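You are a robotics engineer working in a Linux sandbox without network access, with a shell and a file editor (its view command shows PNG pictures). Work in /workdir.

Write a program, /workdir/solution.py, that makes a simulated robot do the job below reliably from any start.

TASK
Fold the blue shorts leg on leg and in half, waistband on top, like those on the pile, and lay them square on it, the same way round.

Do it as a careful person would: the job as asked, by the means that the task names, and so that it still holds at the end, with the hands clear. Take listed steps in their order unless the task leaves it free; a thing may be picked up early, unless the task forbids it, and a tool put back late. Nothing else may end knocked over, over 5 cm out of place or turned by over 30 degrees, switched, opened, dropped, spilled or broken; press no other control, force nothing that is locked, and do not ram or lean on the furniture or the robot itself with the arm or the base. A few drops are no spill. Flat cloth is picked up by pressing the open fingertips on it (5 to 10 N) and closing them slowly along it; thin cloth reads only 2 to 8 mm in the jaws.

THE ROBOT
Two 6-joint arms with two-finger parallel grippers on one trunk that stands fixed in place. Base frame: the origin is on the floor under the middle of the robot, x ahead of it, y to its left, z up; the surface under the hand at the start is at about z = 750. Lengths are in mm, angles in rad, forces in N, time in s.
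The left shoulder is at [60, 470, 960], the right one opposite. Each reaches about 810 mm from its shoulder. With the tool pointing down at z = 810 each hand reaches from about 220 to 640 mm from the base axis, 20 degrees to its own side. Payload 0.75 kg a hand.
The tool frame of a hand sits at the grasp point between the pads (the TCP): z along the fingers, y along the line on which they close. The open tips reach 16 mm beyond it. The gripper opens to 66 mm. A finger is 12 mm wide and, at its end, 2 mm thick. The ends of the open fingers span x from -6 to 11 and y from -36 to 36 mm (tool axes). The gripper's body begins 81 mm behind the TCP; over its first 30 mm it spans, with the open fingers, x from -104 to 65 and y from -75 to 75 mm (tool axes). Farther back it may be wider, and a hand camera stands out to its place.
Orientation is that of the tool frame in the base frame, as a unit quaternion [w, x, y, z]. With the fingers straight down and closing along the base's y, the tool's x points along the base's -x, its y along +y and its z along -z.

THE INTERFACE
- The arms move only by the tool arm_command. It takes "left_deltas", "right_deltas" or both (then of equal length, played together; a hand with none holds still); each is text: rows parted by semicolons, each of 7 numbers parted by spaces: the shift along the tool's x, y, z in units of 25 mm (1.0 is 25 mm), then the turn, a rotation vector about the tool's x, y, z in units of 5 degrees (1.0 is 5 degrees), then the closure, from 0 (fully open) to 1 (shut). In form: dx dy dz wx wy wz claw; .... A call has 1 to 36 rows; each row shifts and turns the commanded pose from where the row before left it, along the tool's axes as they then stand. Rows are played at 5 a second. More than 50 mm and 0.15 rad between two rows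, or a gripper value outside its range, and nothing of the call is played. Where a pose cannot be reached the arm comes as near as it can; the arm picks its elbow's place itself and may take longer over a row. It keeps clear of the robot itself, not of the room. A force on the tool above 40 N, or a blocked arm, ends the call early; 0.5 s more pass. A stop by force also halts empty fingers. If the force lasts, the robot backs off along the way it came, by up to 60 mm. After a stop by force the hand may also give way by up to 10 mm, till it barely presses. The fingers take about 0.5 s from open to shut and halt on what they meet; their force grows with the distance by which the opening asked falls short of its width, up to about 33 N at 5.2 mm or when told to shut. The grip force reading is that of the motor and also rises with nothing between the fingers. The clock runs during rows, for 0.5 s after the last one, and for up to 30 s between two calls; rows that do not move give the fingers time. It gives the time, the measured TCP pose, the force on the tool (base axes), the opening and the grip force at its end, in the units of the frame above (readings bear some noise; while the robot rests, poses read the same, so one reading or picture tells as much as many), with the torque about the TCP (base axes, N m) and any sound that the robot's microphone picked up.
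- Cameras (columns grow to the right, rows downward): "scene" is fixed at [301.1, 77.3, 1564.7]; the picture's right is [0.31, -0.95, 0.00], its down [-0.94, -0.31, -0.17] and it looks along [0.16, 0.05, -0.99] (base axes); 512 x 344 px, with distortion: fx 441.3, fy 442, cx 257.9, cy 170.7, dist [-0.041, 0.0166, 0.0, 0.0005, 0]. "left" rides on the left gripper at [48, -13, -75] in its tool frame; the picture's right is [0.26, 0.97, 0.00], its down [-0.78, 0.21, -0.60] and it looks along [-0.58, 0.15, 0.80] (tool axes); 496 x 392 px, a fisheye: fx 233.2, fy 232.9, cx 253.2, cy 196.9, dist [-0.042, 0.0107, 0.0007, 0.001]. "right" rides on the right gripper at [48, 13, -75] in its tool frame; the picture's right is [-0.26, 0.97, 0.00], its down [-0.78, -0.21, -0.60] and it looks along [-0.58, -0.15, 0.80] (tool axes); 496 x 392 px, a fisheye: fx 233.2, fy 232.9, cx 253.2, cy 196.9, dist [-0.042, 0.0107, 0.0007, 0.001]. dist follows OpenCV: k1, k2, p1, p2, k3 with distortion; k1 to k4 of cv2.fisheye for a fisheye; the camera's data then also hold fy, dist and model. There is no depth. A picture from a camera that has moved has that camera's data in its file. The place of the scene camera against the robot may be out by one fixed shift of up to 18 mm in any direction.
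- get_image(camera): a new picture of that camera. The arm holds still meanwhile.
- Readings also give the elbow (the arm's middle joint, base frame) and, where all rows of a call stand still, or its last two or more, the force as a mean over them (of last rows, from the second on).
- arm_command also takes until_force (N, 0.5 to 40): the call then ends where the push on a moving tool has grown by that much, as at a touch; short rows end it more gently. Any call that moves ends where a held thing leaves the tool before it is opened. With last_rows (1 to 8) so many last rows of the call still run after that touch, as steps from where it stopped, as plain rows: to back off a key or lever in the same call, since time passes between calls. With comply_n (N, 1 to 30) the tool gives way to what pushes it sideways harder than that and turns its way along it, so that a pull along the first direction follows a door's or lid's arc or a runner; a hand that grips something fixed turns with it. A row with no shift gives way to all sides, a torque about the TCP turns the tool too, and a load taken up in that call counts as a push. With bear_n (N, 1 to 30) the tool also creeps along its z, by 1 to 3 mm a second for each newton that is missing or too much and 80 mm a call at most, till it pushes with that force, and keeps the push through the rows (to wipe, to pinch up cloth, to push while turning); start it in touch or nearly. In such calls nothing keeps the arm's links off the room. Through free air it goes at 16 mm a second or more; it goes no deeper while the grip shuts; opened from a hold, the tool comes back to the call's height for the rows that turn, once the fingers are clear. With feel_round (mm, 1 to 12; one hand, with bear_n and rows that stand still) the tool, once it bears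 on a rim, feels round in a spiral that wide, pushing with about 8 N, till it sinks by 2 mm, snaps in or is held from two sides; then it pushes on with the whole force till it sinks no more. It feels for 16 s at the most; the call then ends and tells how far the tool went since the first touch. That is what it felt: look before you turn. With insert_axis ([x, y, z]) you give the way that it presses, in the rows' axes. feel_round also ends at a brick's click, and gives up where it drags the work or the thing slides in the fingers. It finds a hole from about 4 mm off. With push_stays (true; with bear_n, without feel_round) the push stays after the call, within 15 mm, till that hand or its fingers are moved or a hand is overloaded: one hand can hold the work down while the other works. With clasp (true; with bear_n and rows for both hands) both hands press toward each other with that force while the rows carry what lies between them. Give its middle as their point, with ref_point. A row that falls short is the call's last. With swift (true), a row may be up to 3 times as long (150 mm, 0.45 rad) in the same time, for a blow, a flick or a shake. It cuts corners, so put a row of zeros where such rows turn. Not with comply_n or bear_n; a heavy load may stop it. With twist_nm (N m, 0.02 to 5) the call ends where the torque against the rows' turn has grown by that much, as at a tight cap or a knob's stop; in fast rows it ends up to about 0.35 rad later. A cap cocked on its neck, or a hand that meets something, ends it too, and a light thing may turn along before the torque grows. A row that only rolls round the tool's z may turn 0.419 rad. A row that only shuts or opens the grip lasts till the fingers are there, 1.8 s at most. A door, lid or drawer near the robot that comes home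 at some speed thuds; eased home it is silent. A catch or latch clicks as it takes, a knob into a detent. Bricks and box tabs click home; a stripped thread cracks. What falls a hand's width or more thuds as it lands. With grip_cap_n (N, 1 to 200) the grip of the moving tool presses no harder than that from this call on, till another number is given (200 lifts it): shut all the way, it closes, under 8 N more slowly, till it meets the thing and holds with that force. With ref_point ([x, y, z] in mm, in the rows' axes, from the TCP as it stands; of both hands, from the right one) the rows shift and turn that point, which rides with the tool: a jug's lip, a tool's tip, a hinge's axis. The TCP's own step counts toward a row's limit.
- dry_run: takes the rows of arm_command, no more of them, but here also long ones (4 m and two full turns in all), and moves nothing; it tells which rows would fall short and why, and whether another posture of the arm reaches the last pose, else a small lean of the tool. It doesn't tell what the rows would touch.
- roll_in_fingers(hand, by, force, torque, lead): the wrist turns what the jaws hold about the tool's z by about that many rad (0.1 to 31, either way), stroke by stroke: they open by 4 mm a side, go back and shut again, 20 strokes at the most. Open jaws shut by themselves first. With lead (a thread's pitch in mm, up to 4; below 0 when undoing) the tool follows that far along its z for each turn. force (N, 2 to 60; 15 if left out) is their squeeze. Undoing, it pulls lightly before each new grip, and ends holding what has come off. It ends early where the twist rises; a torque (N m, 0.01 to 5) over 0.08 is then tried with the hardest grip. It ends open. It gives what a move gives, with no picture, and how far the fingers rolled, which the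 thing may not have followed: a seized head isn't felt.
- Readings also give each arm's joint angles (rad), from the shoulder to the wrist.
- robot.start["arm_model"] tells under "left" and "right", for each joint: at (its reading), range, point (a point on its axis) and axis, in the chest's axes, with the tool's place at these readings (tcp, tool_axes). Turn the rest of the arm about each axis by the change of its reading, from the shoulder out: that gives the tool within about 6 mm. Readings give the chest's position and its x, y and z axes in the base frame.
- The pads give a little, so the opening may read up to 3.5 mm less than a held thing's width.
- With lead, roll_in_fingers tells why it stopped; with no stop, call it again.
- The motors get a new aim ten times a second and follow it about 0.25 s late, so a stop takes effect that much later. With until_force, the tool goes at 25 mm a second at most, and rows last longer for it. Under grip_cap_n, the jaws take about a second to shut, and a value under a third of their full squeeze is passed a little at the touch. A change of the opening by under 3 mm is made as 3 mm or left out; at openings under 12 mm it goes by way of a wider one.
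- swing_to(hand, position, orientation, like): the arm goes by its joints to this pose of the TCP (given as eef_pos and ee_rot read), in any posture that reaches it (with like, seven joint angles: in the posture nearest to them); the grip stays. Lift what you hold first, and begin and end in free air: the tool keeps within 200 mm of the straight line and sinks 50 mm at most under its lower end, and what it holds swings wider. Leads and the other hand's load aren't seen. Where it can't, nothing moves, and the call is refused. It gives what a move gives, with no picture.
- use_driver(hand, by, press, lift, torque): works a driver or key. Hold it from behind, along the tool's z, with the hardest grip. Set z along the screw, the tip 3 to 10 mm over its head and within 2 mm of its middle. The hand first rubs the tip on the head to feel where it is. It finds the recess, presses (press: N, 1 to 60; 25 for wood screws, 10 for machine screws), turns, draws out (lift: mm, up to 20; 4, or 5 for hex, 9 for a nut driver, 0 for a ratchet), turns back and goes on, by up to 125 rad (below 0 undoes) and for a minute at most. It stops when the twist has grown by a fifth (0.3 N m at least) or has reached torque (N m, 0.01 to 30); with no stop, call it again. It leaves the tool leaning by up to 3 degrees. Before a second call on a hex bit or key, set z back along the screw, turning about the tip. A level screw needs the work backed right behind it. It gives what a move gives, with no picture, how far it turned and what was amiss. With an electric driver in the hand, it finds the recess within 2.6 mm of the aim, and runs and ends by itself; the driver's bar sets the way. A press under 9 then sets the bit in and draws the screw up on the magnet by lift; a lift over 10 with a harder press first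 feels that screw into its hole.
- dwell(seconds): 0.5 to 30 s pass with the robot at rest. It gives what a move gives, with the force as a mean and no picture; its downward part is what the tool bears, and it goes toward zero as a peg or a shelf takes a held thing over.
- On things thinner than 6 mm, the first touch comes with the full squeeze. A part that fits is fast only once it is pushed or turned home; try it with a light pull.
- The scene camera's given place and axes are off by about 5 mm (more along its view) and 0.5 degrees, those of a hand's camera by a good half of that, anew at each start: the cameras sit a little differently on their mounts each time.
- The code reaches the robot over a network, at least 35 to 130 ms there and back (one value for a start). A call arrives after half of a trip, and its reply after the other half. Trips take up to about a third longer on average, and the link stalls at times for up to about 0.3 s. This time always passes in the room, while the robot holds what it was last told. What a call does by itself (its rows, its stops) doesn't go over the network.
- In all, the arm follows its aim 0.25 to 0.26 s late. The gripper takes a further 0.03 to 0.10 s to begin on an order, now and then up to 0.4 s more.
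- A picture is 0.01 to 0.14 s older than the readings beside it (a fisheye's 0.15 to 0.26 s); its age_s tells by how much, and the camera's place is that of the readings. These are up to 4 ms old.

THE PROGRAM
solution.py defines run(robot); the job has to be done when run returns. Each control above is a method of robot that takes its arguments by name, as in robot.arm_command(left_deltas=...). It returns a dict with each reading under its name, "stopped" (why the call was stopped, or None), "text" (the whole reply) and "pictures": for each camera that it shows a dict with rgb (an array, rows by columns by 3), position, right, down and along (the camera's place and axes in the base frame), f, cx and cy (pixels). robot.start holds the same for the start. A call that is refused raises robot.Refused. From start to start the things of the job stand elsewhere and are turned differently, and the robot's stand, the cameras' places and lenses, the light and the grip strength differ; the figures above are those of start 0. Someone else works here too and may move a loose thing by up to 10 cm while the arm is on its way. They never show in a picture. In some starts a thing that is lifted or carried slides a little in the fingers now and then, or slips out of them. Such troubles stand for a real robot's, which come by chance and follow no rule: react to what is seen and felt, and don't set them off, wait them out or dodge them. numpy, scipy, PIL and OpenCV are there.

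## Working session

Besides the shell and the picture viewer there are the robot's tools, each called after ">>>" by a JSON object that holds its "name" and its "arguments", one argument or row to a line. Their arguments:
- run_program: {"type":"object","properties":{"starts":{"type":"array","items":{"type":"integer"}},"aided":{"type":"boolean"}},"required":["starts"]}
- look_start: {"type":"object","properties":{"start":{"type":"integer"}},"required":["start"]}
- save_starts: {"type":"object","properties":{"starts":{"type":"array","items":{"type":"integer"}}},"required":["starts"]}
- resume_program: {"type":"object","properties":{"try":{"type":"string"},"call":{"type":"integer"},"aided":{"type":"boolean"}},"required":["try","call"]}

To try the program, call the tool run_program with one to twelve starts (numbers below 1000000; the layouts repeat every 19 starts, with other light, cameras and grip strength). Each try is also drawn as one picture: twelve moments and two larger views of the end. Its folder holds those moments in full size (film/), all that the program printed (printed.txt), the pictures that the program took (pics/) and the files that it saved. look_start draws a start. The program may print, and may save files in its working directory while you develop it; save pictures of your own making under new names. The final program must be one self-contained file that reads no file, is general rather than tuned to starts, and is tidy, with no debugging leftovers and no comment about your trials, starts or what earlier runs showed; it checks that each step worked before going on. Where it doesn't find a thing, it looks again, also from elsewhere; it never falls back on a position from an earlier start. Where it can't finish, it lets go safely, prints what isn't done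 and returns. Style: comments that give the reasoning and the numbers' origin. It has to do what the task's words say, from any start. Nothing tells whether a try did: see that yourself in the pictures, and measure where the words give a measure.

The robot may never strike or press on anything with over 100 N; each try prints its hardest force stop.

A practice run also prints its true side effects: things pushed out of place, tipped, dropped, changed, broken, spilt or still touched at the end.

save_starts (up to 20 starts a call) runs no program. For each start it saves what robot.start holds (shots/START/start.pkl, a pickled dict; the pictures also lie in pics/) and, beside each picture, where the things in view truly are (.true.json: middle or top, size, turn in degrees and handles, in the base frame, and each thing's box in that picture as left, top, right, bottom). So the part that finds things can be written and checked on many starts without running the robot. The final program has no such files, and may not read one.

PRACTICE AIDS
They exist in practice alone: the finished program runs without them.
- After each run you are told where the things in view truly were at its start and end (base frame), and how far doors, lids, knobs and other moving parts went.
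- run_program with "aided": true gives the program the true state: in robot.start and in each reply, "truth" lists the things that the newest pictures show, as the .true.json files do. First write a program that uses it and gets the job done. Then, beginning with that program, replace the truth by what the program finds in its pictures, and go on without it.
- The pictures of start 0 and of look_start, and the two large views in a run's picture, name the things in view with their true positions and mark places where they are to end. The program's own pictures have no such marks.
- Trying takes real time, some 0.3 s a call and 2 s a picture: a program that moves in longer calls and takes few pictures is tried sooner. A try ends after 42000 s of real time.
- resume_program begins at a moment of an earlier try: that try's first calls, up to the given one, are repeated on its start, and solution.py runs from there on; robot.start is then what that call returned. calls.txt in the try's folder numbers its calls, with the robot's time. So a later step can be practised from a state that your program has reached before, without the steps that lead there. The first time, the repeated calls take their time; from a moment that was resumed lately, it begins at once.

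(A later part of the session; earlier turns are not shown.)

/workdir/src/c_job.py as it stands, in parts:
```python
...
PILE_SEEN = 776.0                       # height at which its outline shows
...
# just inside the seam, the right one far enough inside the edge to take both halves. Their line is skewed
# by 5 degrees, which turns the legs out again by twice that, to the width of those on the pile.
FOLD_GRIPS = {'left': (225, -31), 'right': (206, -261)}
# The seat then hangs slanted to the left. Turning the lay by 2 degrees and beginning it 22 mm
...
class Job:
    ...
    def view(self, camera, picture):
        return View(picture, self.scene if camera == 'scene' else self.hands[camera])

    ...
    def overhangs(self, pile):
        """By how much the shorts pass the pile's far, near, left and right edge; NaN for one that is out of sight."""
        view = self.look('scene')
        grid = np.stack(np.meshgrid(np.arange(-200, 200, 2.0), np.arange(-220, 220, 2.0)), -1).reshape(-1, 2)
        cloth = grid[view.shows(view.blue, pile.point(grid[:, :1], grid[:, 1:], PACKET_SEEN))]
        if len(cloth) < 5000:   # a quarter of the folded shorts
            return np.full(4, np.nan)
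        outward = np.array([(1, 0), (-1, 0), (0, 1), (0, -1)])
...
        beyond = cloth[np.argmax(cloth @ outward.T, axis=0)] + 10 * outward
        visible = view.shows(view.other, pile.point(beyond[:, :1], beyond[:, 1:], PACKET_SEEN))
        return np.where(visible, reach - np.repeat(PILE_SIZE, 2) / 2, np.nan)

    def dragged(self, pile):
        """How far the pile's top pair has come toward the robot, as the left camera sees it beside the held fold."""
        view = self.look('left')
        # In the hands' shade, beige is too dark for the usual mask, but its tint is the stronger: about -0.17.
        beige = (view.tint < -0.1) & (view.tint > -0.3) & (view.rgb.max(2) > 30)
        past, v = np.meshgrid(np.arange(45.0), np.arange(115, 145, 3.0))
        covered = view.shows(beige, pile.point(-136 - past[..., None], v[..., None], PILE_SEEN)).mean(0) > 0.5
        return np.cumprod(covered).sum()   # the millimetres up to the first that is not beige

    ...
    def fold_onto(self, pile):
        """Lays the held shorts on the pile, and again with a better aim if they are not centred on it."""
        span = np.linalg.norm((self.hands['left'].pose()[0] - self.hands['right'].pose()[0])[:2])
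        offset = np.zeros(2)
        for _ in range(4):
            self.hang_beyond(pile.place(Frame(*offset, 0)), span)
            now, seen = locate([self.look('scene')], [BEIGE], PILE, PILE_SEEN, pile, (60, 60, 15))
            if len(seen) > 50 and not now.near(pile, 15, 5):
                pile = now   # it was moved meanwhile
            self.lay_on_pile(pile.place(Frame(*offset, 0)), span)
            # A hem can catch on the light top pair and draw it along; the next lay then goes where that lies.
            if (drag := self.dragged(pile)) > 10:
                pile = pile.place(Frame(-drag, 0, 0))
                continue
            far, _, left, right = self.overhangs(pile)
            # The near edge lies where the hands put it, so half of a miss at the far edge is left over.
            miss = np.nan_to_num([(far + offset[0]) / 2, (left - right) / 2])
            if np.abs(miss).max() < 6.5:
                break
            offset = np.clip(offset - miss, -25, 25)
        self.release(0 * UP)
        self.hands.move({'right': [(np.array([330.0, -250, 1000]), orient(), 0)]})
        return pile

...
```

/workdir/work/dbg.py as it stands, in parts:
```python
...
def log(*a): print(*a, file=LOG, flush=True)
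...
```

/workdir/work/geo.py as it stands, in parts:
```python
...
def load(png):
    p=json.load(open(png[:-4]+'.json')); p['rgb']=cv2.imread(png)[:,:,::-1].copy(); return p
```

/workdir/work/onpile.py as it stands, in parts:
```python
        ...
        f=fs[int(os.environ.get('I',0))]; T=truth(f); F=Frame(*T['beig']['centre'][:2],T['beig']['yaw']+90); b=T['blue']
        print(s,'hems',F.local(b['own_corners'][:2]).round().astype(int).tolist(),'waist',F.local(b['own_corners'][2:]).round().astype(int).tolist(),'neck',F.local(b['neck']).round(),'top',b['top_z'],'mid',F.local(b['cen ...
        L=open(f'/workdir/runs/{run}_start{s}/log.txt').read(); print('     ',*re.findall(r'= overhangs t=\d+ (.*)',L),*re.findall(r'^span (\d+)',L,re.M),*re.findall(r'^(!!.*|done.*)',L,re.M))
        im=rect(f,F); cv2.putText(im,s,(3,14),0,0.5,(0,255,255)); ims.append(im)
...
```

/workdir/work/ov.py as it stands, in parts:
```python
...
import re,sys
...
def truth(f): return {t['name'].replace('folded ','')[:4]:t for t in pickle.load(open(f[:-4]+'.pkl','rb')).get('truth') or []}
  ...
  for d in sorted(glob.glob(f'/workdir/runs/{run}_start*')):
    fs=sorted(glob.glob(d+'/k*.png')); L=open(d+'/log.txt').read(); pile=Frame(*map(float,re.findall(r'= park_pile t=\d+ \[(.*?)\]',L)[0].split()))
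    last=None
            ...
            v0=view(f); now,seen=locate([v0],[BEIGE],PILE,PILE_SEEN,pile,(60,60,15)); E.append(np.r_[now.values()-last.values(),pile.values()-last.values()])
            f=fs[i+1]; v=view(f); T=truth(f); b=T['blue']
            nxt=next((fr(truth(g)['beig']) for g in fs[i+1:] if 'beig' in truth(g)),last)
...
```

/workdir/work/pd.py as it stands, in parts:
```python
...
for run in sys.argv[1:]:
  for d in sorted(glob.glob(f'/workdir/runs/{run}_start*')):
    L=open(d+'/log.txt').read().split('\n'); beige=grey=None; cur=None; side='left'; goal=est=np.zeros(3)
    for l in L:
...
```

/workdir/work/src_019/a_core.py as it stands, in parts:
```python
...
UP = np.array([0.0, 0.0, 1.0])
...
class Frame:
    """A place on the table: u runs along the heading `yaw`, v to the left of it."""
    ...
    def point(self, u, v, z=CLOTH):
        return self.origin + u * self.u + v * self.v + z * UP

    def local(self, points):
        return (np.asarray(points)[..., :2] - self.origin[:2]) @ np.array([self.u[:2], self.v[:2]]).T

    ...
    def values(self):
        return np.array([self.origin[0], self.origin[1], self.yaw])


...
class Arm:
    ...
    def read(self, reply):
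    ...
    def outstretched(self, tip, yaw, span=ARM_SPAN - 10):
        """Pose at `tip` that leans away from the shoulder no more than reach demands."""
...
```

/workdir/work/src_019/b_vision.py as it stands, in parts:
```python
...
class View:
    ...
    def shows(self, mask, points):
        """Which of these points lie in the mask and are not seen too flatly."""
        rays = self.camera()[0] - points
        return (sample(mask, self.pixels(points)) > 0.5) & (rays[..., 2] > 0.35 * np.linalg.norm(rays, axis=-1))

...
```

>>> {"name": "run_program", "arguments": {
  "starts": [228,229,231,233,235,236,239,240,241,244,245,246],
  "aided": true
}}

```text
start 228: the program ran to its end; ended at 234 s after 151 calls; force stops 0; side effects: none; picture: runs/024_start228/film.png
truly, at the start (base frame, mm): blue shorts middle [498.0, 135.0, 753.0], its own corners (two of the hem, then the upper outer ends) [[277.0, -194.0, 756.0], [244.0, 439.0, 756.0], [729.0, 346.0, 757.0], [749.0, -47.0, 760.0]], the middle of its top edge [739.0, 147.0, 753.0], 100% lying open; folded beige shorts middle [402.0, 659.0, 774.0], turned -93.0 degrees; folded grey shorts middle [393.0, 651.0, 758.0], turned -96.0 degrees
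truly, at the end (base frame, mm): blue shorts middle [406.0, 675.0, 791.0], its own corners (two of the hem, then the upper outer ends) [[451.0, 500.0, 783.0], [444.0, 491.0, 793.0], [556.0, 614.0, 784.0], [545.0, 609.0, 803.0]], the middle of its top edge [561.0, 804.0, 799.0], 30% lying open; folded beige shorts middle [414.0, 655.0, 774.0], turned -96.0 degrees; folded grey shorts middle [407.0, 658.0, 758.0], turned -100.0 degrees; iron heat dial middle [365.0, 991.0, 939.0], turned to 0.0 degrees (shut 0.0, open 270.0); iron middle [350.0, 991.0, 936.0], turned 0.0 degrees
truly, parts that move: iron heat dial turns from 0 (shut) to 270 (open) degrees: 0 at the start, 0 to 0 on the way, 0 at the end
Done: the shorts lie folded on the pile.

start 229: the program ran to its end; ended at 233 s after 160 calls; force stops 0; side effects: none; picture: runs/024_start229/film.png
truly, at the start (base frame, mm): blue shorts middle [494.0, -110.0, 753.0], its own corners (two of the hem, then the upper outer ends) [[304.0, -458.0, 756.0], [213.0, 170.0, 756.0], [705.0, 121.0, 756.0], [761.0, -269.0, 760.0]], the middle of its top edge [733.0, -76.0, 753.0], 100% lying open
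truly, at the end (base frame, mm): blue shorts middle [367.0, 469.0, 791.0], its own corners (two of the hem, then the upper outer ends) [[421.0, 292.0, 783.0], [418.0, 288.0, 791.0], [523.0, 428.0, 777.0], [512.0, 410.0, 802.0]], the middle of its top edge [515.0, 603.0, 803.0], 31% lying open; folded beige shorts middle [380.0, 454.0, 774.0], turned -93.0 degrees; folded grey shorts middle [369.0, 454.0, 758.0], turned -96.0 degrees; iron heat dial middle [315.0, 791.0, 939.0], turned to 0.0 degrees (shut 0.0, open 270.0); iron middle [300.0, 791.0, 936.0], turned 0.0 degrees
truly, parts that move: iron heat dial turns from 0 (shut) to 270 (open) degrees: 0 at the start, 0 to 0 on the way, 0 at the end
Done: the shorts lie folded on the pile.

start 231: the program ran to its end; ended at 241 s after 154 calls; force stops 0; side effects: none; picture: runs/024_start231/film.png
truly, at the start (base frame, mm): blue shorts middle [498.0, 135.0, 753.0], its own corners (two of the hem, then the upper outer ends) [[277.0, -194.0, 756.0], [244.0, 439.0, 756.0], [729.0, 346.0, 757.0], [749.0, -47.0, 760.0]], the middle of its top edge [739.0, 147.0, 753.0], 100% lying open
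truly, at the end (base frame, mm): blue shorts middle [482.0, 654.0, 791.0], its own corners (two of the hem, then the upper outer ends) [[576.0, 507.0, 782.0], [596.0, 510.0, 791.0], [652.0, 640.0, 783.0], [640.0, 649.0, 801.0]], the middle of its top edge [586.0, 825.0, 791.0], 31% lying open; folded beige shorts middle [498.0, 651.0, 774.0], turned -73.0 degrees; folded grey shorts middle [504.0, 652.0, 758.0], turned -76.0 degrees; iron heat dial middle [365.0, 991.0, 939.0], turned to 0.0 degrees (shut 0.0, open 270.0); iron middle [350.0, 991.0, 936.0], turned 0.0 degrees
truly, parts that move: iron heat dial turns from 0 (shut) to 270 (open) degrees: 0 at the start, 0 to 0 on the way, 0 at the end
Done: the shorts lie folded on the pile.

start 233: the program ran to its end; ended at 215 s after 139 calls; force stops 0; side effects: none; picture: runs/024_start233/film.png
truly, at the start (base frame, mm): blue shorts middle [484.0, 105.0, 753.0], its own corners (two of the hem, then the upper outer ends) [[261.0, -223.0, 756.0], [232.0, 410.0, 757.0], [716.0, 314.0, 757.0], [734.0, -78.0, 760.0]], the middle of its top edge [726.0, 116.0, 753.0], 100% lying open; folded beige shorts middle [482.0, 640.0, 774.0], turned -83.0 degrees; folded grey shorts middle [477.0, 631.0, 758.0], turned -86.0 degrees
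truly, at the end (base frame, mm): blue shorts middle [468.0, 637.0, 792.0], its own corners (two of the hem, then the upper outer ends) [[541.0, 473.0, 783.0], [555.0, 472.0, 790.0], [624.0, 609.0, 782.0], [625.0, 606.0, 805.0]], the middle of its top edge [595.0, 798.0, 797.0], 31% lying open; folded beige shorts middle [484.0, 624.0, 774.0], turned -84.0 degrees; folded grey shorts middle [480.0, 623.0, 758.0], turned -86.0 degrees; iron heat dial middle [365.0, 991.0, 939.0], turned to 0.0 degrees (shut 0.0, open 270.0); iron middle [350.0, 991.0, 936.0], turned 0.0 degrees
truly, parts that move: iron heat dial turns from 0 (shut) to 270 (open) degrees: 0 at the start, 0 to 0 on the way, 0 at the end
Done: the shorts lie folded on the pile.

start 235: the program ran to its end; ended at 233 s after 147 calls; force stops 0; side effects: none; picture: runs/024_start235/film.png
truly, at the start (base frame, mm): blue shorts middle [452.0, 56.0, 753.0], its own corners (two of the hem, then the upper outer ends) [[226.0, -270.0, 756.0], [203.0, 364.0, 756.0], [686.0, 263.0, 756.0], [700.0, -130.0, 760.0]], the middle of its top edge [694.0, 65.0, 753.0], 100% lying open; folded beige shorts middle [403.0, 601.0, 774.0], turned -67.0 degrees; folded grey shorts middle [392.0, 602.0, 758.0], turned -69.0 degrees
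truly, at the end (base frame, mm): blue shorts middle [384.0, 602.0, 792.0], its own corners (two of the hem, then the upper outer ends) [[499.0, 454.0, 765.0], [511.0, 455.0, 793.0], [537.0, 628.0, 784.0], [535.0, 619.0, 808.0]], the middle of its top edge [444.0, 793.0, 800.0], 31% lying open; folded beige shorts middle [405.0, 597.0, 774.0], turned -66.0 degrees; iron heat dial middle [315.0, 941.0, 939.0], turned to 0.0 degrees (shut 0.0, open 270.0); iron middle [300.0, 941.0, 936.0], turned 0.0 degrees
truly, parts that move: iron heat dial turns from 0 (shut) to 270 (open) degrees: 0 at the start, 0 to 0 on the way, 0 at the end
Done: the shorts lie folded on the pile.

start 236: the program ran to its end; ended at 232 s after 153 calls; force stops 0; side effects: none; picture: runs/024_start236/film.png
truly, at the start (base frame, mm): blue shorts middle [431.0, 17.0, 753.0], its own corners (two of the hem, then the upper outer ends) [[192.0, -299.0, 756.0], [194.0, 335.0, 756.0], [673.0, 215.0, 756.0], [671.0, -179.0, 760.0]], the middle of its top edge [673.0, 16.0, 753.0], 100% lying open
truly, at the end (base frame, mm): blue shorts middle [363.0, 580.0, 791.0], its own corners (two of the hem, then the upper outer ends) [[437.0, 430.0, 783.0], [449.0, 421.0, 792.0], [521.0, 527.0, 781.0], [515.0, 547.0, 809.0]], the middle of its top edge [502.0, 725.0, 789.0], 31% lying open; folded beige shorts middle [383.0, 569.0, 774.0], turned -85.0 degrees; folded grey shorts middle [377.0, 568.0, 758.0], turned -86.0 degrees; iron heat dial middle [315.0, 941.0, 939.0], turned to 0.0 degrees (shut 0.0, open 270.0); iron middle [300.0, 941.0, 936.0], turned 0.0 degrees
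truly, parts that move: iron heat dial turns from 0 (shut) to 270 (open) degrees: 0 at the start, 0 to 0 on the way, 0 at the end
Done: the shorts lie folded on the pile.

start 239: the program ran to its end; ended at 228 s after 155 calls; force stops 0; side effects: none; picture: runs/024_start239/film.png
truly, at the start (base frame, mm): blue shorts middle [448.0, -65.0, 753.0], its own corners (two of the hem, then the upper outer ends) [[227.0, -394.0, 756.0], [194.0, 239.0, 756.0], [679.0, 146.0, 757.0], [699.0, -247.0, 760.0]], the middle of its top edge [689.0, -53.0, 753.0], 100% lying open; folded beige shorts middle [400.0, 443.0, 774.0], turned -109.0 degrees; folded grey shorts middle [400.0, 445.0, 758.0], turned -111.0 degrees
truly, at the end (base frame, mm): blue shorts middle [404.0, 454.0, 791.0], its own corners (two of the hem, then the upper outer ends) [[410.0, 278.0, 783.0], [398.0, 269.0, 783.0], [548.0, 365.0, 779.0], [529.0, 369.0, 801.0]], the middle of its top edge [581.0, 555.0, 796.0], 31% lying open; folded beige shorts middle [405.0, 440.0, 774.0], turned -107.0 degrees; folded grey shorts middle [407.0, 439.0, 758.0], turned -109.0 degrees; iron heat dial middle [315.0, 791.0, 939.0], turned to 0.0 degrees (shut 0.0, open 270.0); iron middle [300.0, 791.0, 936.0], turned 0.0 degrees
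truly, parts that move: iron heat dial turns from 0 (shut) to 270 (open) degrees: 0 at the start, 0 to 0 on the way, 0 at the end
Done: the shorts lie folded on the pile.

start 240: the program ran to its end; ended at 241 s after 150 calls; force stops 0; side effects: none; picture: runs/024_start240/film.png
truly, at the start (base frame, mm): blue shorts middle [471.0, -11.0, 753.0], its own corners (two of the hem, then the upper outer ends) [[233.0, -328.0, 756.0], [233.0, 306.0, 756.0], [713.0, 187.0, 756.0], [712.0, -206.0, 760.0]], the middle of its top edge [713.0, -11.0, 753.0], 100% lying open
truly, at the end (base frame, mm): blue shorts middle [370.0, 538.0, 792.0], its own corners (two of the hem, then the upper outer ends) [[418.0, 359.0, 773.0], [442.0, 364.0, 793.0], [522.0, 495.0, 783.0], [518.0, 495.0, 810.0]], the middle of its top edge [503.0, 690.0, 792.0], 31% lying open; folded beige shorts middle [383.0, 527.0, 774.0], turned -92.0 degrees; folded grey shorts middle [373.0, 516.0, 758.0], turned -94.0 degrees; iron heat dial middle [315.0, 891.0, 939.0], turned to 0.0 degrees (shut 0.0, open 270.0); iron middle [300.0, 891.0, 936.0], turned 0.0 degrees
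truly, parts that move: iron heat dial turns from 0 (shut) to 270 (open) degrees: 0 at the start, 0 to 0 on the way, 0 at the end
Done: the shorts lie folded on the pile.

start 241: the program ran to its end; ended at 242 s after 158 calls; force stops 0; side effects: none; picture: runs/024_start241/film.png
truly, at the start (base frame, mm): blue shorts middle [459.0, 52.0, 753.0], its own corners (two of the hem, then the upper outer ends) [[226.0, -269.0, 756.0], [217.0, 366.0, 756.0], [698.0, 254.0, 756.0], [703.0, -140.0, 760.0]], the middle of its top edge [701.0, 55.0, 753.0], 100% lying open
truly, at the end (base frame, mm): blue shorts middle [406.0, 638.0, 791.0], its own corners (two of the hem, then the upper outer ends) [[429.0, 468.0, 783.0], [437.0, 461.0, 792.0], [544.0, 551.0, 783.0], [541.0, 556.0, 813.0]], the middle of its top edge [578.0, 741.0, 796.0], 30% lying open; folded beige shorts middle [417.0, 623.0, 774.0], turned -105.0 degrees; folded grey shorts middle [418.0, 629.0, 758.0], turned -107.0 degrees; iron heat dial middle [315.0, 941.0, 939.0], turned to 0.0 degrees (shut 0.0, open 270.0); iron middle [300.0, 941.0, 936.0], turned 0.0 degrees
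truly, parts that move: iron heat dial turns from 0 (shut) to 270 (open) degrees: 0 at the start, 0 to 0 on the way, 0 at the end
Done: the shorts lie folded on the pile.

start 244: the program ran to its end; ended at 207 s after 143 calls; force stops 0; side effects: none; picture: runs/024_start244/film.png
truly, at the start (base frame, mm): blue shorts middle [469.0, -14.0, 753.0], its own corners (two of the hem, then the upper outer ends) [[232.0, -332.0, 756.0], [230.0, 302.0, 757.0], [710.0, 185.0, 757.0], [711.0, -208.0, 760.0]], the middle of its top edge [711.0, -13.0, 753.0], 100% lying open
truly, at the end (base frame, mm): blue shorts middle [417.0, 572.0, 791.0], its own corners (two of the hem, then the upper outer ends) [[479.0, 406.0, 783.0], [487.0, 402.0, 793.0], [573.0, 522.0, 774.0], [562.0, 528.0, 810.0]], the middle of its top edge [555.0, 717.0, 792.0], 31% lying open; folded beige shorts middle [429.0, 552.0, 774.0], turned -88.0 degrees; folded grey shorts middle [423.0, 548.0, 758.0], turned -92.0 degrees; iron heat dial middle [315.0, 891.0, 939.0], turned to 0.0 degrees (shut 0.0, open 270.0); iron middle [300.0, 891.0, 936.0], turned 0.0 degrees
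truly, parts that move: iron heat dial turns from 0 (shut) to 270 (open) degrees: 0 at the start, 0 to 0 on the way, 0 at the end
Done: the shorts lie folded on the pile.

start 245: the program ran to its end; ended at 235 s after 151 calls; force stops 0; side effects: none; picture: runs/024_start245/film.png
truly, at the start (base frame, mm): blue shorts middle [448.0, 135.0, 753.0], its own corners (two of the hem, then the upper outer ends) [[227.0, -194.0, 756.0], [194.0, 439.0, 756.0], [679.0, 346.0, 757.0], [699.0, -47.0, 760.0]], the middle of its top edge [689.0, 147.0, 753.0], 100% lying open; folded beige shorts middle [383.0, 646.0, 774.0], turned -90.0 degrees
truly, at the end (base frame, mm): blue shorts middle [399.0, 659.0, 791.0], its own corners (two of the hem, then the upper outer ends) [[439.0, 488.0, 784.0], [430.0, 476.0, 792.0], [556.0, 597.0, 773.0], [543.0, 600.0, 813.0]], the middle of its top edge [556.0, 792.0, 794.0], 31% lying open; folded beige shorts middle [412.0, 637.0, 774.0], turned -93.0 degrees; folded grey shorts middle [401.0, 633.0, 758.0], turned -96.0 degrees; iron heat dial middle [315.0, 991.0, 939.0], turned to 0.0 degrees (shut 0.0, open 270.0); iron middle [300.0, 991.0, 936.0], turned 0.0 degrees
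truly, parts that move: iron heat dial turns from 0 (shut) to 270 (open) degrees: 0 at the start, 0 to 0 on the way, 0 at the end
Done: the shorts lie folded on the pile.

start 246: the program ran to its end; ended at 229 s after 150 calls; force stops 0; side effects: none; picture: runs/024_start246/film.png
truly, at the start (base frame, mm): blue shorts middle [448.0, 85.0, 753.0], its own corners (two of the hem, then the upper outer ends) [[227.0, -244.0, 756.0], [194.0, 389.0, 756.0], [679.0, 296.0, 757.0], [699.0, -97.0, 760.0]], the middle of its top edge [689.0, 97.0, 753.0], 100% lying open; folded beige shorts middle [370.0, 603.0, 774.0], turned -83.0 degrees; folded grey shorts middle [365.0, 593.0, 758.0], turned -85.0 degrees
truly, at the end (base frame, mm): blue shorts middle [346.0, 611.0, 791.0], its own corners (two of the hem, then the upper outer ends) [[409.0, 443.0, 775.0], [423.0, 444.0, 800.0], [500.0, 575.0, 784.0], [503.0, 573.0, 809.0]], the middle of its top edge [480.0, 765.0, 796.0], 31% lying open; folded beige shorts middle [374.0, 600.0, 774.0], turned -83.0 degrees; folded grey shorts middle [364.0, 601.0, 758.0], turned -88.0 degrees; iron heat dial middle [315.0, 941.0, 939.0], turned to 0.0 degrees (shut 0.0, open 270.0); iron middle [300.0, 941.0, 936.0], turned 0.0 degrees
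truly, parts that move: iron heat dial turns from 0 (shut) to 270 (open) degrees: 0 at the start, 0 to 0 on the way, 0 at the end
Done: the shorts lie folded on the pile.
```

```bash
cd /workdir/work && cat > fin.py <<'E'
"""fin.py RUN: true overhangs (far near left right) of the last state seen, size, and the pile's displacement"""
from kt import *
import re,sys
globals().update(ns)
def truth(f): return {t['name'].replace('folded ','')[:4]:t for t in pickle.load(open(f,'rb')).get('truth') or []}
def fr(t): return Frame(*t['centre'][:2],t['yaw']+90)
out=np.array([(1,0),(-1,0),(0,1),(0,-1)]); R=[]
for run in sys.argv[1:]:
  for d in sorted(glob.glob(f'/workdir/runs/{run}_start*')):
    Ts=[truth(f) for f in sorted(glob.glob(d+'/k*.pkl'))]; Tb=[T for T in Ts if 'beig' in T]; T=[T for T in Tb if 'blue' in T][-1]; F=fr(T['beig']); b=T['blue']
    P=F.local(np.array(b['own_corners']+[b['neck']]+b['corners'])); o=(P@out.T).max(0)-[139,139,158.5,158.5]; L=open(d+'/log.txt').read(); H=fr(Tb[0]['beig'])
    print(d[-3:],'over',o.round(),'size',(o[0]+o[1]).round(),(o[2]+o[3]).round(),'pile',(F.values()-H.values()).round(),'drag',re.findall(r'= dragged t=\d+ (.*)',L),*re.findall(r'= overhangs t=\d+ (.*)',L),*re.findall(r'^(!!.{30})',L,re.M)); R.append(o)
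print(np.mean(R,0).round(1),np.std(R,0).round(1))
E
python fin.py 024; python pd.py 024 | grep right | cut -c1-150; python onpile.py 024 228 229 231 233 235 236 239 240 241 244 245 246 | grep hems
```

```text
228 over [ 7. -1.  5.  1.] size 6.0 7.0 pile [12. -4. -3.] drag ['5'] [ 1.   nan  5.5 -0.5] [1.  nan 5.5 1.5]
229 over [5. 1. 1. 5.] size 6.0 7.0 pile [ 5. -5. -1.] drag ['2', '3'] [ 9.   nan 15.5 -0.5] [5.  nan 7.5 7.4] [5.  nan 7.5 5.5]
231 over [  5.  -4. -18.   5.] size 1.0 -13.0 pile [ -6. -18.  -1.] drag ['12', '0'] [ nan  nan  nan -0.5] [  nan   nan -10.5  -0.5]
233 over [-1. -9.  3.  0.] size -9.0 3.0 pile [  2. -16.  -1.] drag ['0'] [-1.   nan  3.5 -2.5] [-1.   nan  3.5 -2.5]
235 over [-6.  1.  5. 14.] size -5.0 19.0 pile [ 2. -4.  1.] drag ['0'] [-7.   nan  3.5  9.5] [-7.   nan  3.5  9.5]
236 over [-5. -2. -8. -5.] size -8.0 -14.0 pile [ 18. -15.  -3.] drag ['0', '0'] [-13.    nan  -4.5 -10.5] [-1.   nan -6.5 -4.5] [-1.   nan -6.5 -4.5]
239 over [20. -5.  3.  7.] size 15.0 10.0 pile [ 5. -3.  2.] drag ['5'] [ 5.   nan -0.5  9.5] [ 5.   nan -4.5  9.5]
240 over [ 1. -5.  9.  8.] size -3.0 17.0 pile [7. 0. 0.] drag ['0', '0'] [ 5.   nan 11.5 -6.5] [3.  nan 3.5 5.5] [3.  nan 3.5 5.2]
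241 over [ 2. -4. -3. -7.] size -1.0 -10.0 pile [12. -5. -2.] drag ['0', '0'] [  1.    nan  13.5 -20.5] [ 3.   nan -2.5 -2.5] [ 4.3  nan -2.5 -2.5]
244 over [4. 3. 2. 0.] size 7.0 2.0 pile [ 8. -8. -2.] drag ['0'] [-1.   nan  1.5 -4.5] [-1.   nan  3.5 -4.5]
245 over [ 7. -3.  4.  1.] size 4.0 5.0 pile [29. -9. -3.] drag ['0', '0'] [  3.    nan -10.5   9.5] [ 5.   nan  1.5 -0.5] [ 3.   nan  1.5 -0.5]
246 over [-14.  11.  -8.   2.] size -3.0 -5.0 pile [ 4. -3.  0.] drag ['0'] [-4.2  nan -4.5 -0.5] [-5.   nan -4.5 -0.5]
[ 2.1 -1.4 -0.4  2.7] [7.9 4.7 7.1 5.6]
024_start228 right plan [2.000e-01 8.000e-01 2.369e+02] pile slant 2.0 len 241 turn 9 want -1 hand u -5.0 -6.0 err [ -12. -234.] grey [-11.   8.] [-9.
024_start228 right plan [  0.4  -0.7 233.1] pile slant -4.8 len 230 turn -12 want -12 hand u -38.0 -45.0 err [18. -9.] grey [-9. -2.] [-7.  2.] 0.0
024_start229 right plan [ 1.000e-01 -1.800e+00  1.328e+02] pile slant -0.2 len 133 turn 18 want 3 hand u -6.0 2.0 err [   0. -123.] grey [-10.   4.] [
024_start229 right plan [  0.6  -0.2 128.7] pile slant -5.0 len 124 turn -17 want -15 hand u -53.0 -54.0 err [ 3. -3.] grey [-7.  6.] [-11.  -1.] 0.0
024_start231 right plan [  0.7 -17.9 250.7] pile slant -17.1 len 237 turn 14 want 21 hand u -57.0 -41.0 err [ -41. -256.] grey [ 8. 11.] [ 8. -3.] -2.
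024_start231 right plan [  0.7 -18.  269.7] pile slant -17.8 len 237 turn 8 want 10 hand u -60.0 -46.0 err [ -6. -19.] grey [ 8. -3.] [ 6. -1.] -1.0
024_start233 right plan [  0.6 -12.3 232.8] pile slant -13.8 len 241 turn 5 want 8 hand u -51.0 -49.0 err [ -43. -224.] grey [-4.  9.] [-4.  2.] 0.0
024_start233 right plan [  0.5 -11.  226.1] pile slant -13.6 len 210 turn 2 want 2 hand u -50.0 -40.0 err [  1. -18.] grey [-4.  2.] [-4. -1.] 0.0
024_start235 right plan [  0.4 -11.2 206.5] pile slant -10.5 len 206 turn 16 want 28 hand u -29.0 -25.0 err [  -5. -204.] grey [-5. 11.] [ 1. -6.] -1.
024_start235 right plan [  0.5 -11.8 201. ] pile slant -14.2 len 191 turn 13 want 11 hand u -32.0 -30.0 err [ -3. -10.] grey [ 1. -6.] [-5.  6.] -1.0
024_start236 right plan [  0.2   1.  194.4] pile slant 1.6 len 192 turn 13 want 14 hand u -7.0 -10.0 err [  18. -199.] grey [-9.  9.] [-5.  4.] -1.0
024_start236 right plan [3.000e-01 2.000e-01 2.001e+02] pile slant -3.1 len 186 turn -2 want 1 hand u -31.0 -37.0 err [ 19. -13.] grey [-5.  4.] [-6. 
024_start239 right plan [  0.2   1.  130.5] pile slant 4.8 len 134 turn 14 want -16 hand u 16.0 8.0 err [ -32. -121.] grey [-7. 10.] [-2. -5.] 0.0
024_start239 right plan [  0.9  -5.5 132.1] pile slant -10.5 len 126 turn -25 want -28 hand u -79.0 -84.0 err [ 2. -6.] grey [-2. -5.] [ 2. -0.] 0.0
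024_start240 right plan [  0.2   1.  168.3] pile slant 1.6 len 173 turn 17 want 2 hand u -2.0 -11.0 err [ -11. -160.] grey [-12.   9.] [-6. -5.] -1.0
024_start240 right plan [  0.6  -3.3 161.5] pile slant -6.6 len 160 turn -14 want -18 hand u -50.0 -59.0 err [-0. -4.] grey [-6. -5.] [-10. -11.] 2.0
024_start241 right plan [2.000e-01 8.000e-01 2.187e+02] pile slant 2.3 len 220 turn 11 want -7 hand u 7.0 4.0 err [ -38. -212.] grey [-5.  5.] [-4. -2
024_start241 right plan [  0.5  -0.9 221.9] pile slant -3.2 len 217 turn -19 want -19 hand u -32.0 -42.0 err [ 3. -4.] grey [-4. -2.] [-1.  6.] 0.0
024_start244 right plan [  0.4  -4.4 190. ] pile slant -3.4 len 191 turn 4 want 7 hand u -27.0 -24.0 err [ -25. -188.] grey [-7. 10.] [-5.  3.] 0.0
024_start244 right plan [  0.4  -4.2 185.8] pile slant -7.3 len 177 turn 2 want 3 hand u -29.0 -30.0 err [  5. -13.] grey [-5.  3.] [-6. -4.] -1.0
024_start245 right plan [2.000e-01 7.000e-01 2.274e+02] pile slant 1.8 len 231 turn 14 want 6 hand u -15.0 -10.0 err [   8. -225.] grey [-9.  3.] [-6.
024_start245 right plan [  0.4  -0.3 227. ] pile slant -7.3 len 220 turn -12 want -7 hand u -57.0 -61.0 err [ 35. -10.] grey [-6. -0.] [-11.  -5.] 0.0
024_start246 right plan [2.000e-01 9.000e-01 2.088e+02] pile slant 1.9 len 208 turn 13 want 11 hand u -7.0 -7.0 err [  21. -208.] grey [-13.  10.] [-9
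024_start246 right plan [  0.4  -0.6 208.6] pile slant -2.5 len 201 turn -3 want 1 hand u -32.0 -42.0 err [11. -8.] grey [-9.  7.] [-10.   2.] -1.0
228 hems [[56, -150], [50, -160]] waist [[145, -22], [136, -29]] neck [126. 167.] top 816.0 mid [-10.  19.]
229 hems [[50, -161], [47, -163]] waist [[144, -17], [134, -35]] neck [124. 157.] top 826.0 mid [-13.  14.]
231 hems [[32, -159], [51, -160]] waist [[141, -51], [132, -39]] neck [129. 146.] top 815.0 mid [-18.   9.]
233 hems [[36, -155], [50, -158]] waist [[133, -29], [134, -33]] neck [125. 162.] top 823.0 mid [-19.  16.]
235 hems [[27, -169], [40, -175]] waist [[134, -26], [127, -33]] neck [114. 163.] top 813.0 mid [-17.  12.]
236 hems [[47, -143], [58, -153]] waist [[137, -51], [131, -28]] neck [130. 146.] top 830.0 mid [-16.  12.]
239 hems [[55, -152], [48, -167]] waist [[159, -27], [140, -29]] neck [133. 164.] top 813.0 mid [-5. 14.]
240 hems [[45, -168], [62, -161]] waist [[140, -28], [135, -27]] neck [114. 166.] top 822.0 mid [-12.  10.]
241 hems [[58, -145], [68, -149]] waist [[143, -32], [137, -25]] neck [119. 160.] top 826.0 mid [-13.  11.]
244 hems [[47, -147], [56, -150]] waist [[143, -31], [132, -24]] neck [126. 164.] top 814.0 mid [-13.  20.]
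245 hems [[35, -148], [26, -161]] waist [[145, -31], [132, -28]] neck [135. 162.] top 822.0 mid [-14.  22.]
246 hems [[22, -160], [36, -162]] waist [[124, -37], [127, -38]] neck [122. 155.] top 813.0 mid [-26.  14.]
```

View /workdir/work/v.png

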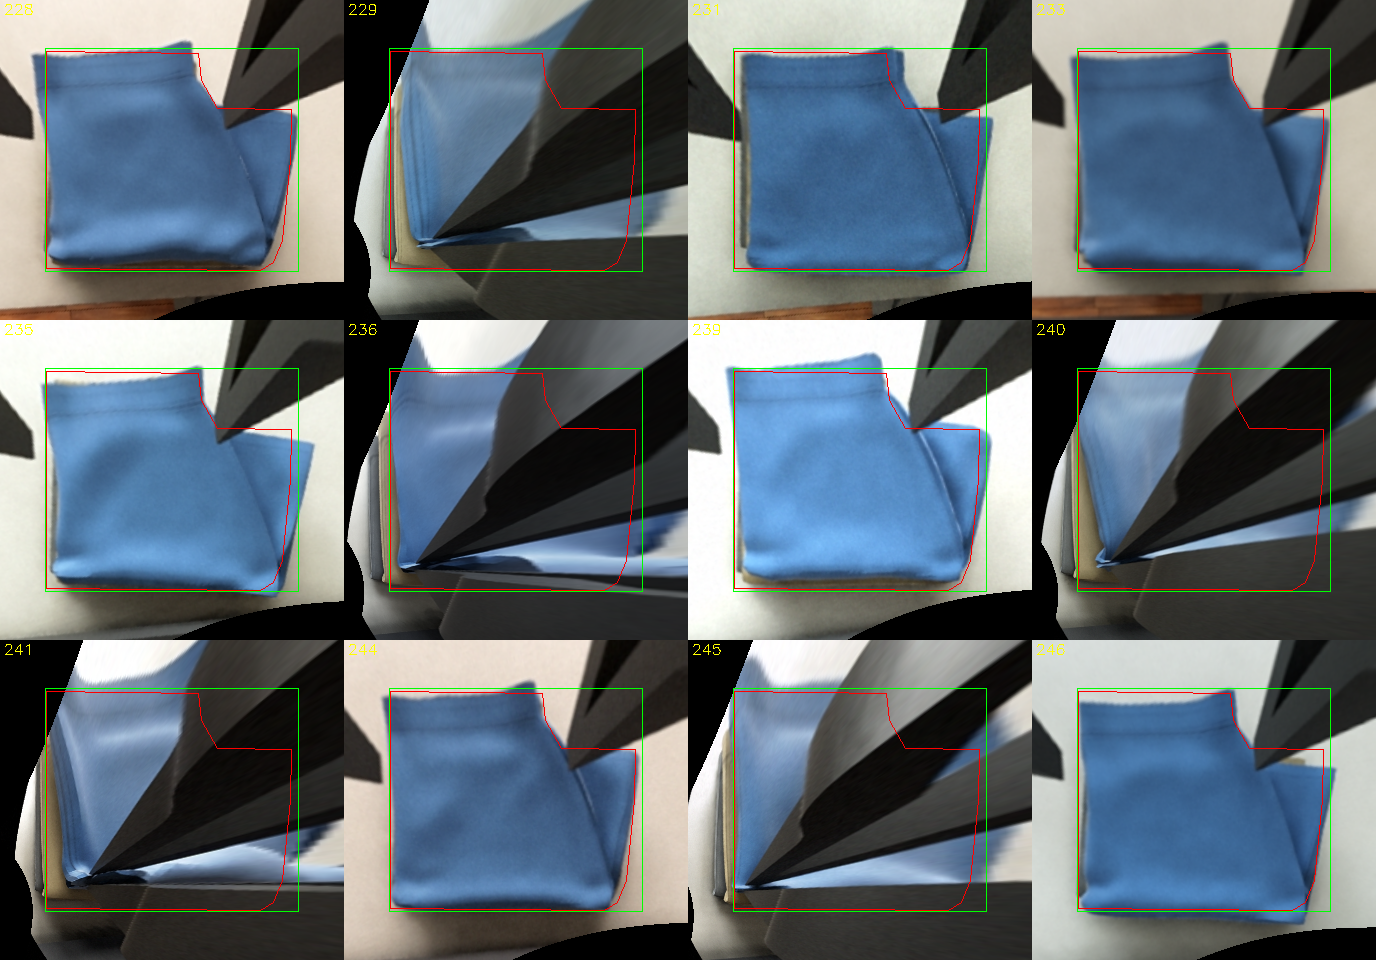

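```bash
cd /workdir/work && sed -n '/^push left/,/^push right/p' ../runs/024_start239/log.txt | grep -E "beige|grey|^top2|^down2|overh|= fit|blue|park_pile|dragged|^touch|^pinch" | cut -c1-150 | tail -n +3; sed -i 's/f=fs\[i+1\]; v=view(f)/f=next((g for g in fs[i+1:i+3] if "_over_" in g),None)\n            if f is None: continue\n            v=view(f)/' ov.py; python ov.py 024 | cut -c1-80
```

```text
  # pile grey  [369.0, 199.0, 758.0] -8.0
  = fit [386.3 190.1  -3. ] n=129
= park_pile t=131 [386.3 190.1  -3. ]
  = fit [205.4 -51.3  16. ] n=338
  # appr blue  [[278, -325, 763], [297, -325, 752], [725, -96, 752], [716, -106, 773]] neck [660.0, 79.0, 765.0] top 778.0
touch t=144.1 l tip=[432. -21. 761.] off=[10. -3.  7.] F=[-6.  7. 10.] roll=0.1 gap=65.9 sq=0.0
touch t=150.2 r tip=[ 479. -243.  770.] off=[-1.  4.  7.] F=[-8. -2.  9.] roll=-0.6 gap=65.9 sq=0.1
pinch t=153.7 l tip=[435. -23. 761.] off=[13. -6.  7.] F=[-4.  4. 10.] roll=0.6 gap=8.6 sq=20.6
pinch t=157.8 r tip=[ 485. -242.  770.] off=[4. 5. 7.] F=[-5.  1.  8.] roll=-1.8 gap=6.7 sq=20.5
  # top2 blue  [[491, 30, 860], [514, 15, 868], [569, 146, 783], [589, 146, 812]] neck [621.0, 325.0, 832.0] top 1066.0
  = fit [386.8 188.5  -3.6] n=116
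top2 t=162.3 l tip=[ 551.  288. 1053.] off=[-6.  2.  3.] F=[10. -3.  0.] roll=46.6 gap=7.6 sq=17.8
top2 t=162.3 r tip=[ 528.   62. 1050.] off=[-8.  0. -0.] F=[-12. -17.  -6.] roll=-46.7 gap=6.1 sq=19.3
down2 t=170.6 l tip=[285. 322. 803.] off=[ 9. -8.  9.] F=[-2. -0.  2.] roll=7.6 gap=7.6 sq=17.5
down2 t=170.6 r tip=[269.  98. 809.] off=[16. -4. 14.] F=[-1. -8.  9.] roll=-8.3 gap=6.7 sq=21.1
  # drag blue  [[413, 31, 783], [404, 18, 786], [529, 145, 780], [511, 150, 802]] neck [523.0, 339.0, 796.0] top 821.0
  # drag beige [374.0, 188.0, 774.0] -6.0
  # drag grey  [368.0, 199.0, 758.0] -8.0
= dragged t=171 5
= overhangs t=171 [ 5.   nan -0.5  9.5]
  # pile blue  [[413, 31, 782], [404, 17, 786], [529, 145, 779], [510, 145, 801]] neck [523.0, 337.0, 796.0] top 813.0
  = fit [393.5 184.   -0.7] n=102
= overhangs t=184 [ 5.   nan -4.5  9.5]
228 116 true [  6. -23.   6.   1.] err [-5.  1. -2.] dragged [0. 0.] 20 14 11 8 
229 74 true [  9. -18.  11.   7.] err [ 0.  4. -5.] dragged [0. 0.] 0 0 0 0 0 0 
229 67 true [  5. -17.   3.  13.] err [ 0.  5. -5.] dragged [0. 0.] 0 0 0 0 0 0 
231 47 true [  2. -12. -13.   3.] err [-3. nan -5.] dragged [0. 0.] 0 0 0 0 1 1 
233 114 true [ -6. -15.   3.  -1.] err [ 3.  1. -3.] dragged [0. 0.] 30 24 38 20
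235 130 true [ -5. -11.   2.  17.] err [-4.  2. -7.] dragged [0. 0.] 9 8 10 9 11
236 110 true [-13.  -6.  -6. -10.] err [ 2.  2. -0.] dragged [-1. -0.] 0 0 0 0 0
236 104 true [ -2. -18.  -6.  -6.] err [ 1. -0.  1.] dragged [0. 0.] 0 0 0 0 0 0
239 116 true [ 10. -12.  -0.  10.] err [-5.  2. -3.] dragged [-8. -0.] 0 0 0 0 0
240 134 true [  2. -20.  15.  -0.] err [ 3. -2. -6.] dragged [0. 0.] 10 4 6 5 2 
240 126 true [  1. -17.   7.   9.] err [ 2. -4. -4.] dragged [0. 0.] 4 4 1 9 1 1
241 85 true [ -1. -18.  15. -17.] err [-2. -3. -4.] dragged [-3. -0.] 0 0 0 0 0 
241 74 true [  4. -24.   1.  -1.] err [-1. -4. -2.] dragged [0. 0.] 0 0 0 0 0 0 
244 107 true [  3. -16.   5.  -2.] err [-4. -1. -5.] dragged [0. 0.] 0 0 0 0 0 0
245 68 true [ 6. -4. -9. 13.] err [-3. -1. -6.] dragged [0. 0.] 0 0 0 0 0 0 0 0 
245 57 true [ 6. -7.  4.  3.] err [-3. -0. -5.] dragged [0. 0.] 0 0 0 0 0 0 0 0 
246 121 true [-13.  -6.  -4.   4.] err [ 8.  1. -4.] dragged [0. 0.] 4 5 2 1 0 0
[[-7.  -7.1 -7.5]
 [-3.2 -2.4 -7.2]
 [-0.6  0.1 -3.8]
 [ 1.   1.9 -4. ]]
[[4.2 2.5 2.9]
 [3.  2.8 2.7]
 [3.4 2.5 2.2]
 [3.5 2.9 2.3]]
[[0.   0.06 0.  ]
 [0.   0.06 0.  ]
 [0.   0.06 0.  ]
 [0.   0.06 0.  ]]
[ 2.2 -0.3 -0.   2.1  0.5  0. ] [4.7 2.6 0.6 4.5 3.  0.7]
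```

```bash
cd /workdir/work && cat > dr.py <<'E'
from kt import *
import re,sys
exec(open("/workdir/src/c_job.py").read(),ns); globals().update(ns)
def truth(f): return {t['name'].replace('folded ','')[:4]:t for t in pickle.load(open(f[:-4]+'.pkl','rb')).get('truth') or []}
def fr(t): return Frame(*t['centre'][:2],t['yaw']+90)
R=[]
for run in sys.argv[1:]:
  for d in sorted(glob.glob(f'/workdir/runs/{run}_start*')):
    fs=sorted(glob.glob(d+'/k*.png')); L=open(d+'/log.txt').read(); pile=Frame(*map(float,re.findall(r'= park_pile t=\d+ \[(.*?)\]',L)[0].split()))
    for i,f in enumerate(fs):
        if '_drag_' not in f: continue
        T=truth(f); B=fr(T['beig']) if 'beig' in T else fr([truth(g) for g in fs[:i] if 'beig' in truth(g)][-1]['beig']); v=view(f)
        beige=(v.tint<-0.1)&(v.tint>-0.3)&(v.rgb.max(2)>30)
        past,vv=np.meshgrid(np.arange(-20,45.0),np.arange(115,145,3.0)); G=pile.point(-136-past[...,None],vv[...,None],PILE_SEEN)
        c=v.shows(beige,G).mean(0)>0.5; bl=v.shows(v.tint>0.1,G).mean(0)>0.5
        true=-136-pile.local(B.point(-136,130))[0]; got=past[0,c].max() if c.any() else np.nan
        print(d[-3:],'beig' in T,'true %.0f centre %.0f got %.0f'%(true,-pile.local(B.origin)[0],got),''.join('B' if a else 'b' if b else '.' for a,b in zip(c,bl))); R.append([true,got])
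R=np.array(R); print(np.nanmean(R[:,1]-R[:,0]),np.nanstd(R[:,1]-R[:,0]))
E
python dr.py 024
```

```text
228 True true 3 centre 4 got 10 BBBBBBBBBBBBBBBBBBBBBBBBB.....B..................................
229 True true 6 centre 4 got 1 BBBBBBBBBBBBBBBBBBBBBB...........................................
229 True true 6 centre 4 got 1 BBBBBBBBBBBBBBBBBBBBBB...........................................
231 True true 5 centre 10 got 11 bbbbb.BBBBBBBBBBBBBBBBBBBBBBBBBB.................................
231 True true 5 centre 10 got 10 bbbbbbbbbbbbbbbb..BBBBBBBBBBBBB..................................
233 True true 3 centre 2 got -3 BBBBBBBBBBBBBBBBBB...............................................
235 True true 3 centre 3 got -5 BBBBBBBBBBBBBBBB.................................................
236 True true -3 centre -3 got -8 BBBBBBBBBBBBB....................................................
236 True true -3 centre -3 got -7 BBBBBBBBBBBBBB...................................................
239 True true 5 centre 12 got 4 BBBBBBBBBBBBBBBBBBBBBBBBB........................................
240 True true 3 centre 4 got -7 BBBBBBBBBBBBBB...................................................
240 True true 3 centre 4 got -7 BBBBBBBBBBBBBB...................................................
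241 True true 8 centre 10 got -3 ..BBBBBBBBBBBBBBBB...............................................
241 True true 8 centre 10 got -3 BBBBBBBBBBBBBBBBBB...............................................
244 True true 1 centre 1 got -5 BBBBBBBBBBBBBBBB.................................................
245 True true -4 centre -6 got -9 BBBBBBBBBBBB.....................................................
245 True true -4 centre -6 got -9 BBBBBBBBBBBB.....................................................
246 True true -3 centre -3 got -4 BBBBBBBBBBBBBBBBB................................................
-4.203765068383532 5.539551652525206
```

```bash
cd /workdir && cp -r src work/src_024 && python - <<'E'
p='src/c_job.py'; s=open(p).read()
def rep(a,b):
    global s
    assert s.count(a)==1,a
    s=s.replace(a,b)
rep("{'left': (225, -31), 'right': (206, -261)}","{'left': (225, -31), 'right': (208, -261)}")
rep("# by 5 degrees, which turns","# by 4 degrees, which turns")
rep("""        covered = view.shows(beige, pile.point(-136 - past[..., None], v[..., None], PILE_SEEN)).mean(0) > 0.5
""","""        # The edge is rounded, so it shows 4 mm inside its place at u = -136.
        covered = view.shows(beige, pile.point(-132 - past[..., None], v[..., None], PILE_SEEN)).mean(0) > 0.5
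""")
rep("(drag := self.dragged(pile)) > 10","(drag := self.dragged(pile)) > 8")
rep("""        reach = np.percentile(cloth @ outward.T, 99.9, axis=0)
""","""        # Blur and the percentile take the tips off the corners, most off the hems' sharp one.
        reach = np.percentile(cloth @ outward.T, 99.9, axis=0) + [1, 0, 0, 4]
""")
open(p,'w').write(s)
E
cat src/a_core.py src/b_vision.py src/c_job.py > solution.py && python -m py_compile solution.py && head -5 solution.py && grep -n -i -E "trial|start [0-9]|earlier run|debug|truth|open\(|pickle|imwrite|layout" solution.py; awk 'length>140' solution.py | cut -c1-170; python -m pyflakes solution.py 2>&1 | head; sed -n '/def fold_onto/,/return pile/p' solution.py
```

```text
import cv2
import numpy as np
from scipy.ndimage import distance_transform_edt, map_coordinates
from scipy.optimize import least_squares
from scipy.spatial.transform import Rotation
            stations.append({'left': left.outstretched(hem + rotation @ (pressing - hem), angle), 'right': (hem + 8 * UP, rotation @ wrist)})
python3.13: No module named pyflakes
    def fold_onto(self, pile):
        """Lays the held shorts on the pile, and again with a better aim if they are not centred on it."""
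        span = np.linalg.norm((self.hands['left'].pose()[0] - self.hands['right'].pose()[0])[:2])
        offset = np.zeros(2)
        for _ in range(4):
            self.hang_beyond(pile.place(Frame(*offset, 0)), span)
            now, seen = locate([self.look('scene')], [BEIGE], PILE, PILE_SEEN, pile, (60, 60, 15))
            if len(seen) > 50 and not now.near(pile, 15, 5):
                pile = now   # it was moved meanwhile
            self.lay_on_pile(pile.place(Frame(*offset, 0)), span)
            # A hem can catch on the light top pair and draw it along; the next lay then goes where that lies.
            if (drag := self.dragged(pile)) > 8:
                pile = pile.place(Frame(-drag, 0, 0))
                continue
            far, _, left, right = self.overhangs(pile)
            # The near edge lies where the hands put it, so half of a miss at the far edge is left over.
            miss = np.nan_to_num([(far + offset[0]) / 2, (left - right) / 2])
            if np.abs(miss).max() < 6.5:
                break
            offset = np.clip(offset - miss, -25, 25)
        self.release(0 * UP)
        self.hands.move({'right': [(np.array([330.0, -250, 1000]), orient(), 0)]})
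        return pile
```

```bash
cd /workdir && python - <<'E'
p='src/a_core.py'; s=open(p).read()
s='''"""Folds the blue shorts leg on leg and in half, and lays them square on the pile.

The outline of the flat shorts serves to calibrate the arms and cameras. Both hands then lift the
centre line, so that the halves hang face to face, and lay them over; the second fold is made the
same way, straight onto the pile. That takes both hands, and the right one does not reach the pile,
so the left hand slides the pile to the middle beforehand and back to its place afterwards.

Lengths are in mm and headings in degrees, in the base frame unless a Frame is named.
"""
'''+s
open(p,'w').write(s)
p='src/c_job.py'; s=open(p).read()
a="""            stations.append({'left': left.outstretched(hem + rotation @ (pressing - hem), angle), 'right': (hem + 8 * UP, rotation @ wrist)})
"""
assert a in s
s=s.replace(a,"""            stations.append({'left': left.outstretched(hem + rotation @ (pressing - hem), angle),
                             'right': (hem + 8 * UP, rotation @ wrist)})
""")
open(p,'w').write(s)
E
cat src/a_core.py src/b_vision.py src/c_job.py > solution.py && python - <<'E'
import ast,re
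s=open('/workdir/solution.py').read(); t=ast.parse(s)
names=[n.name for n in ast.walk(t) if isinstance(n,(ast.FunctionDef,ast.ClassDef))]+[x.id for n in t.body if isinstance(n,ast.Assign) for g in n.targets for x in ast.walk(g) if isinstance(x,ast.Name)]
print([n for n in names if len(re.findall(r'\b'+n+r'\b',s))<2], len(s.splitlines()))
E
cp solution.py work/final_a.py
```

```text
['__getitem__'] 1095
```

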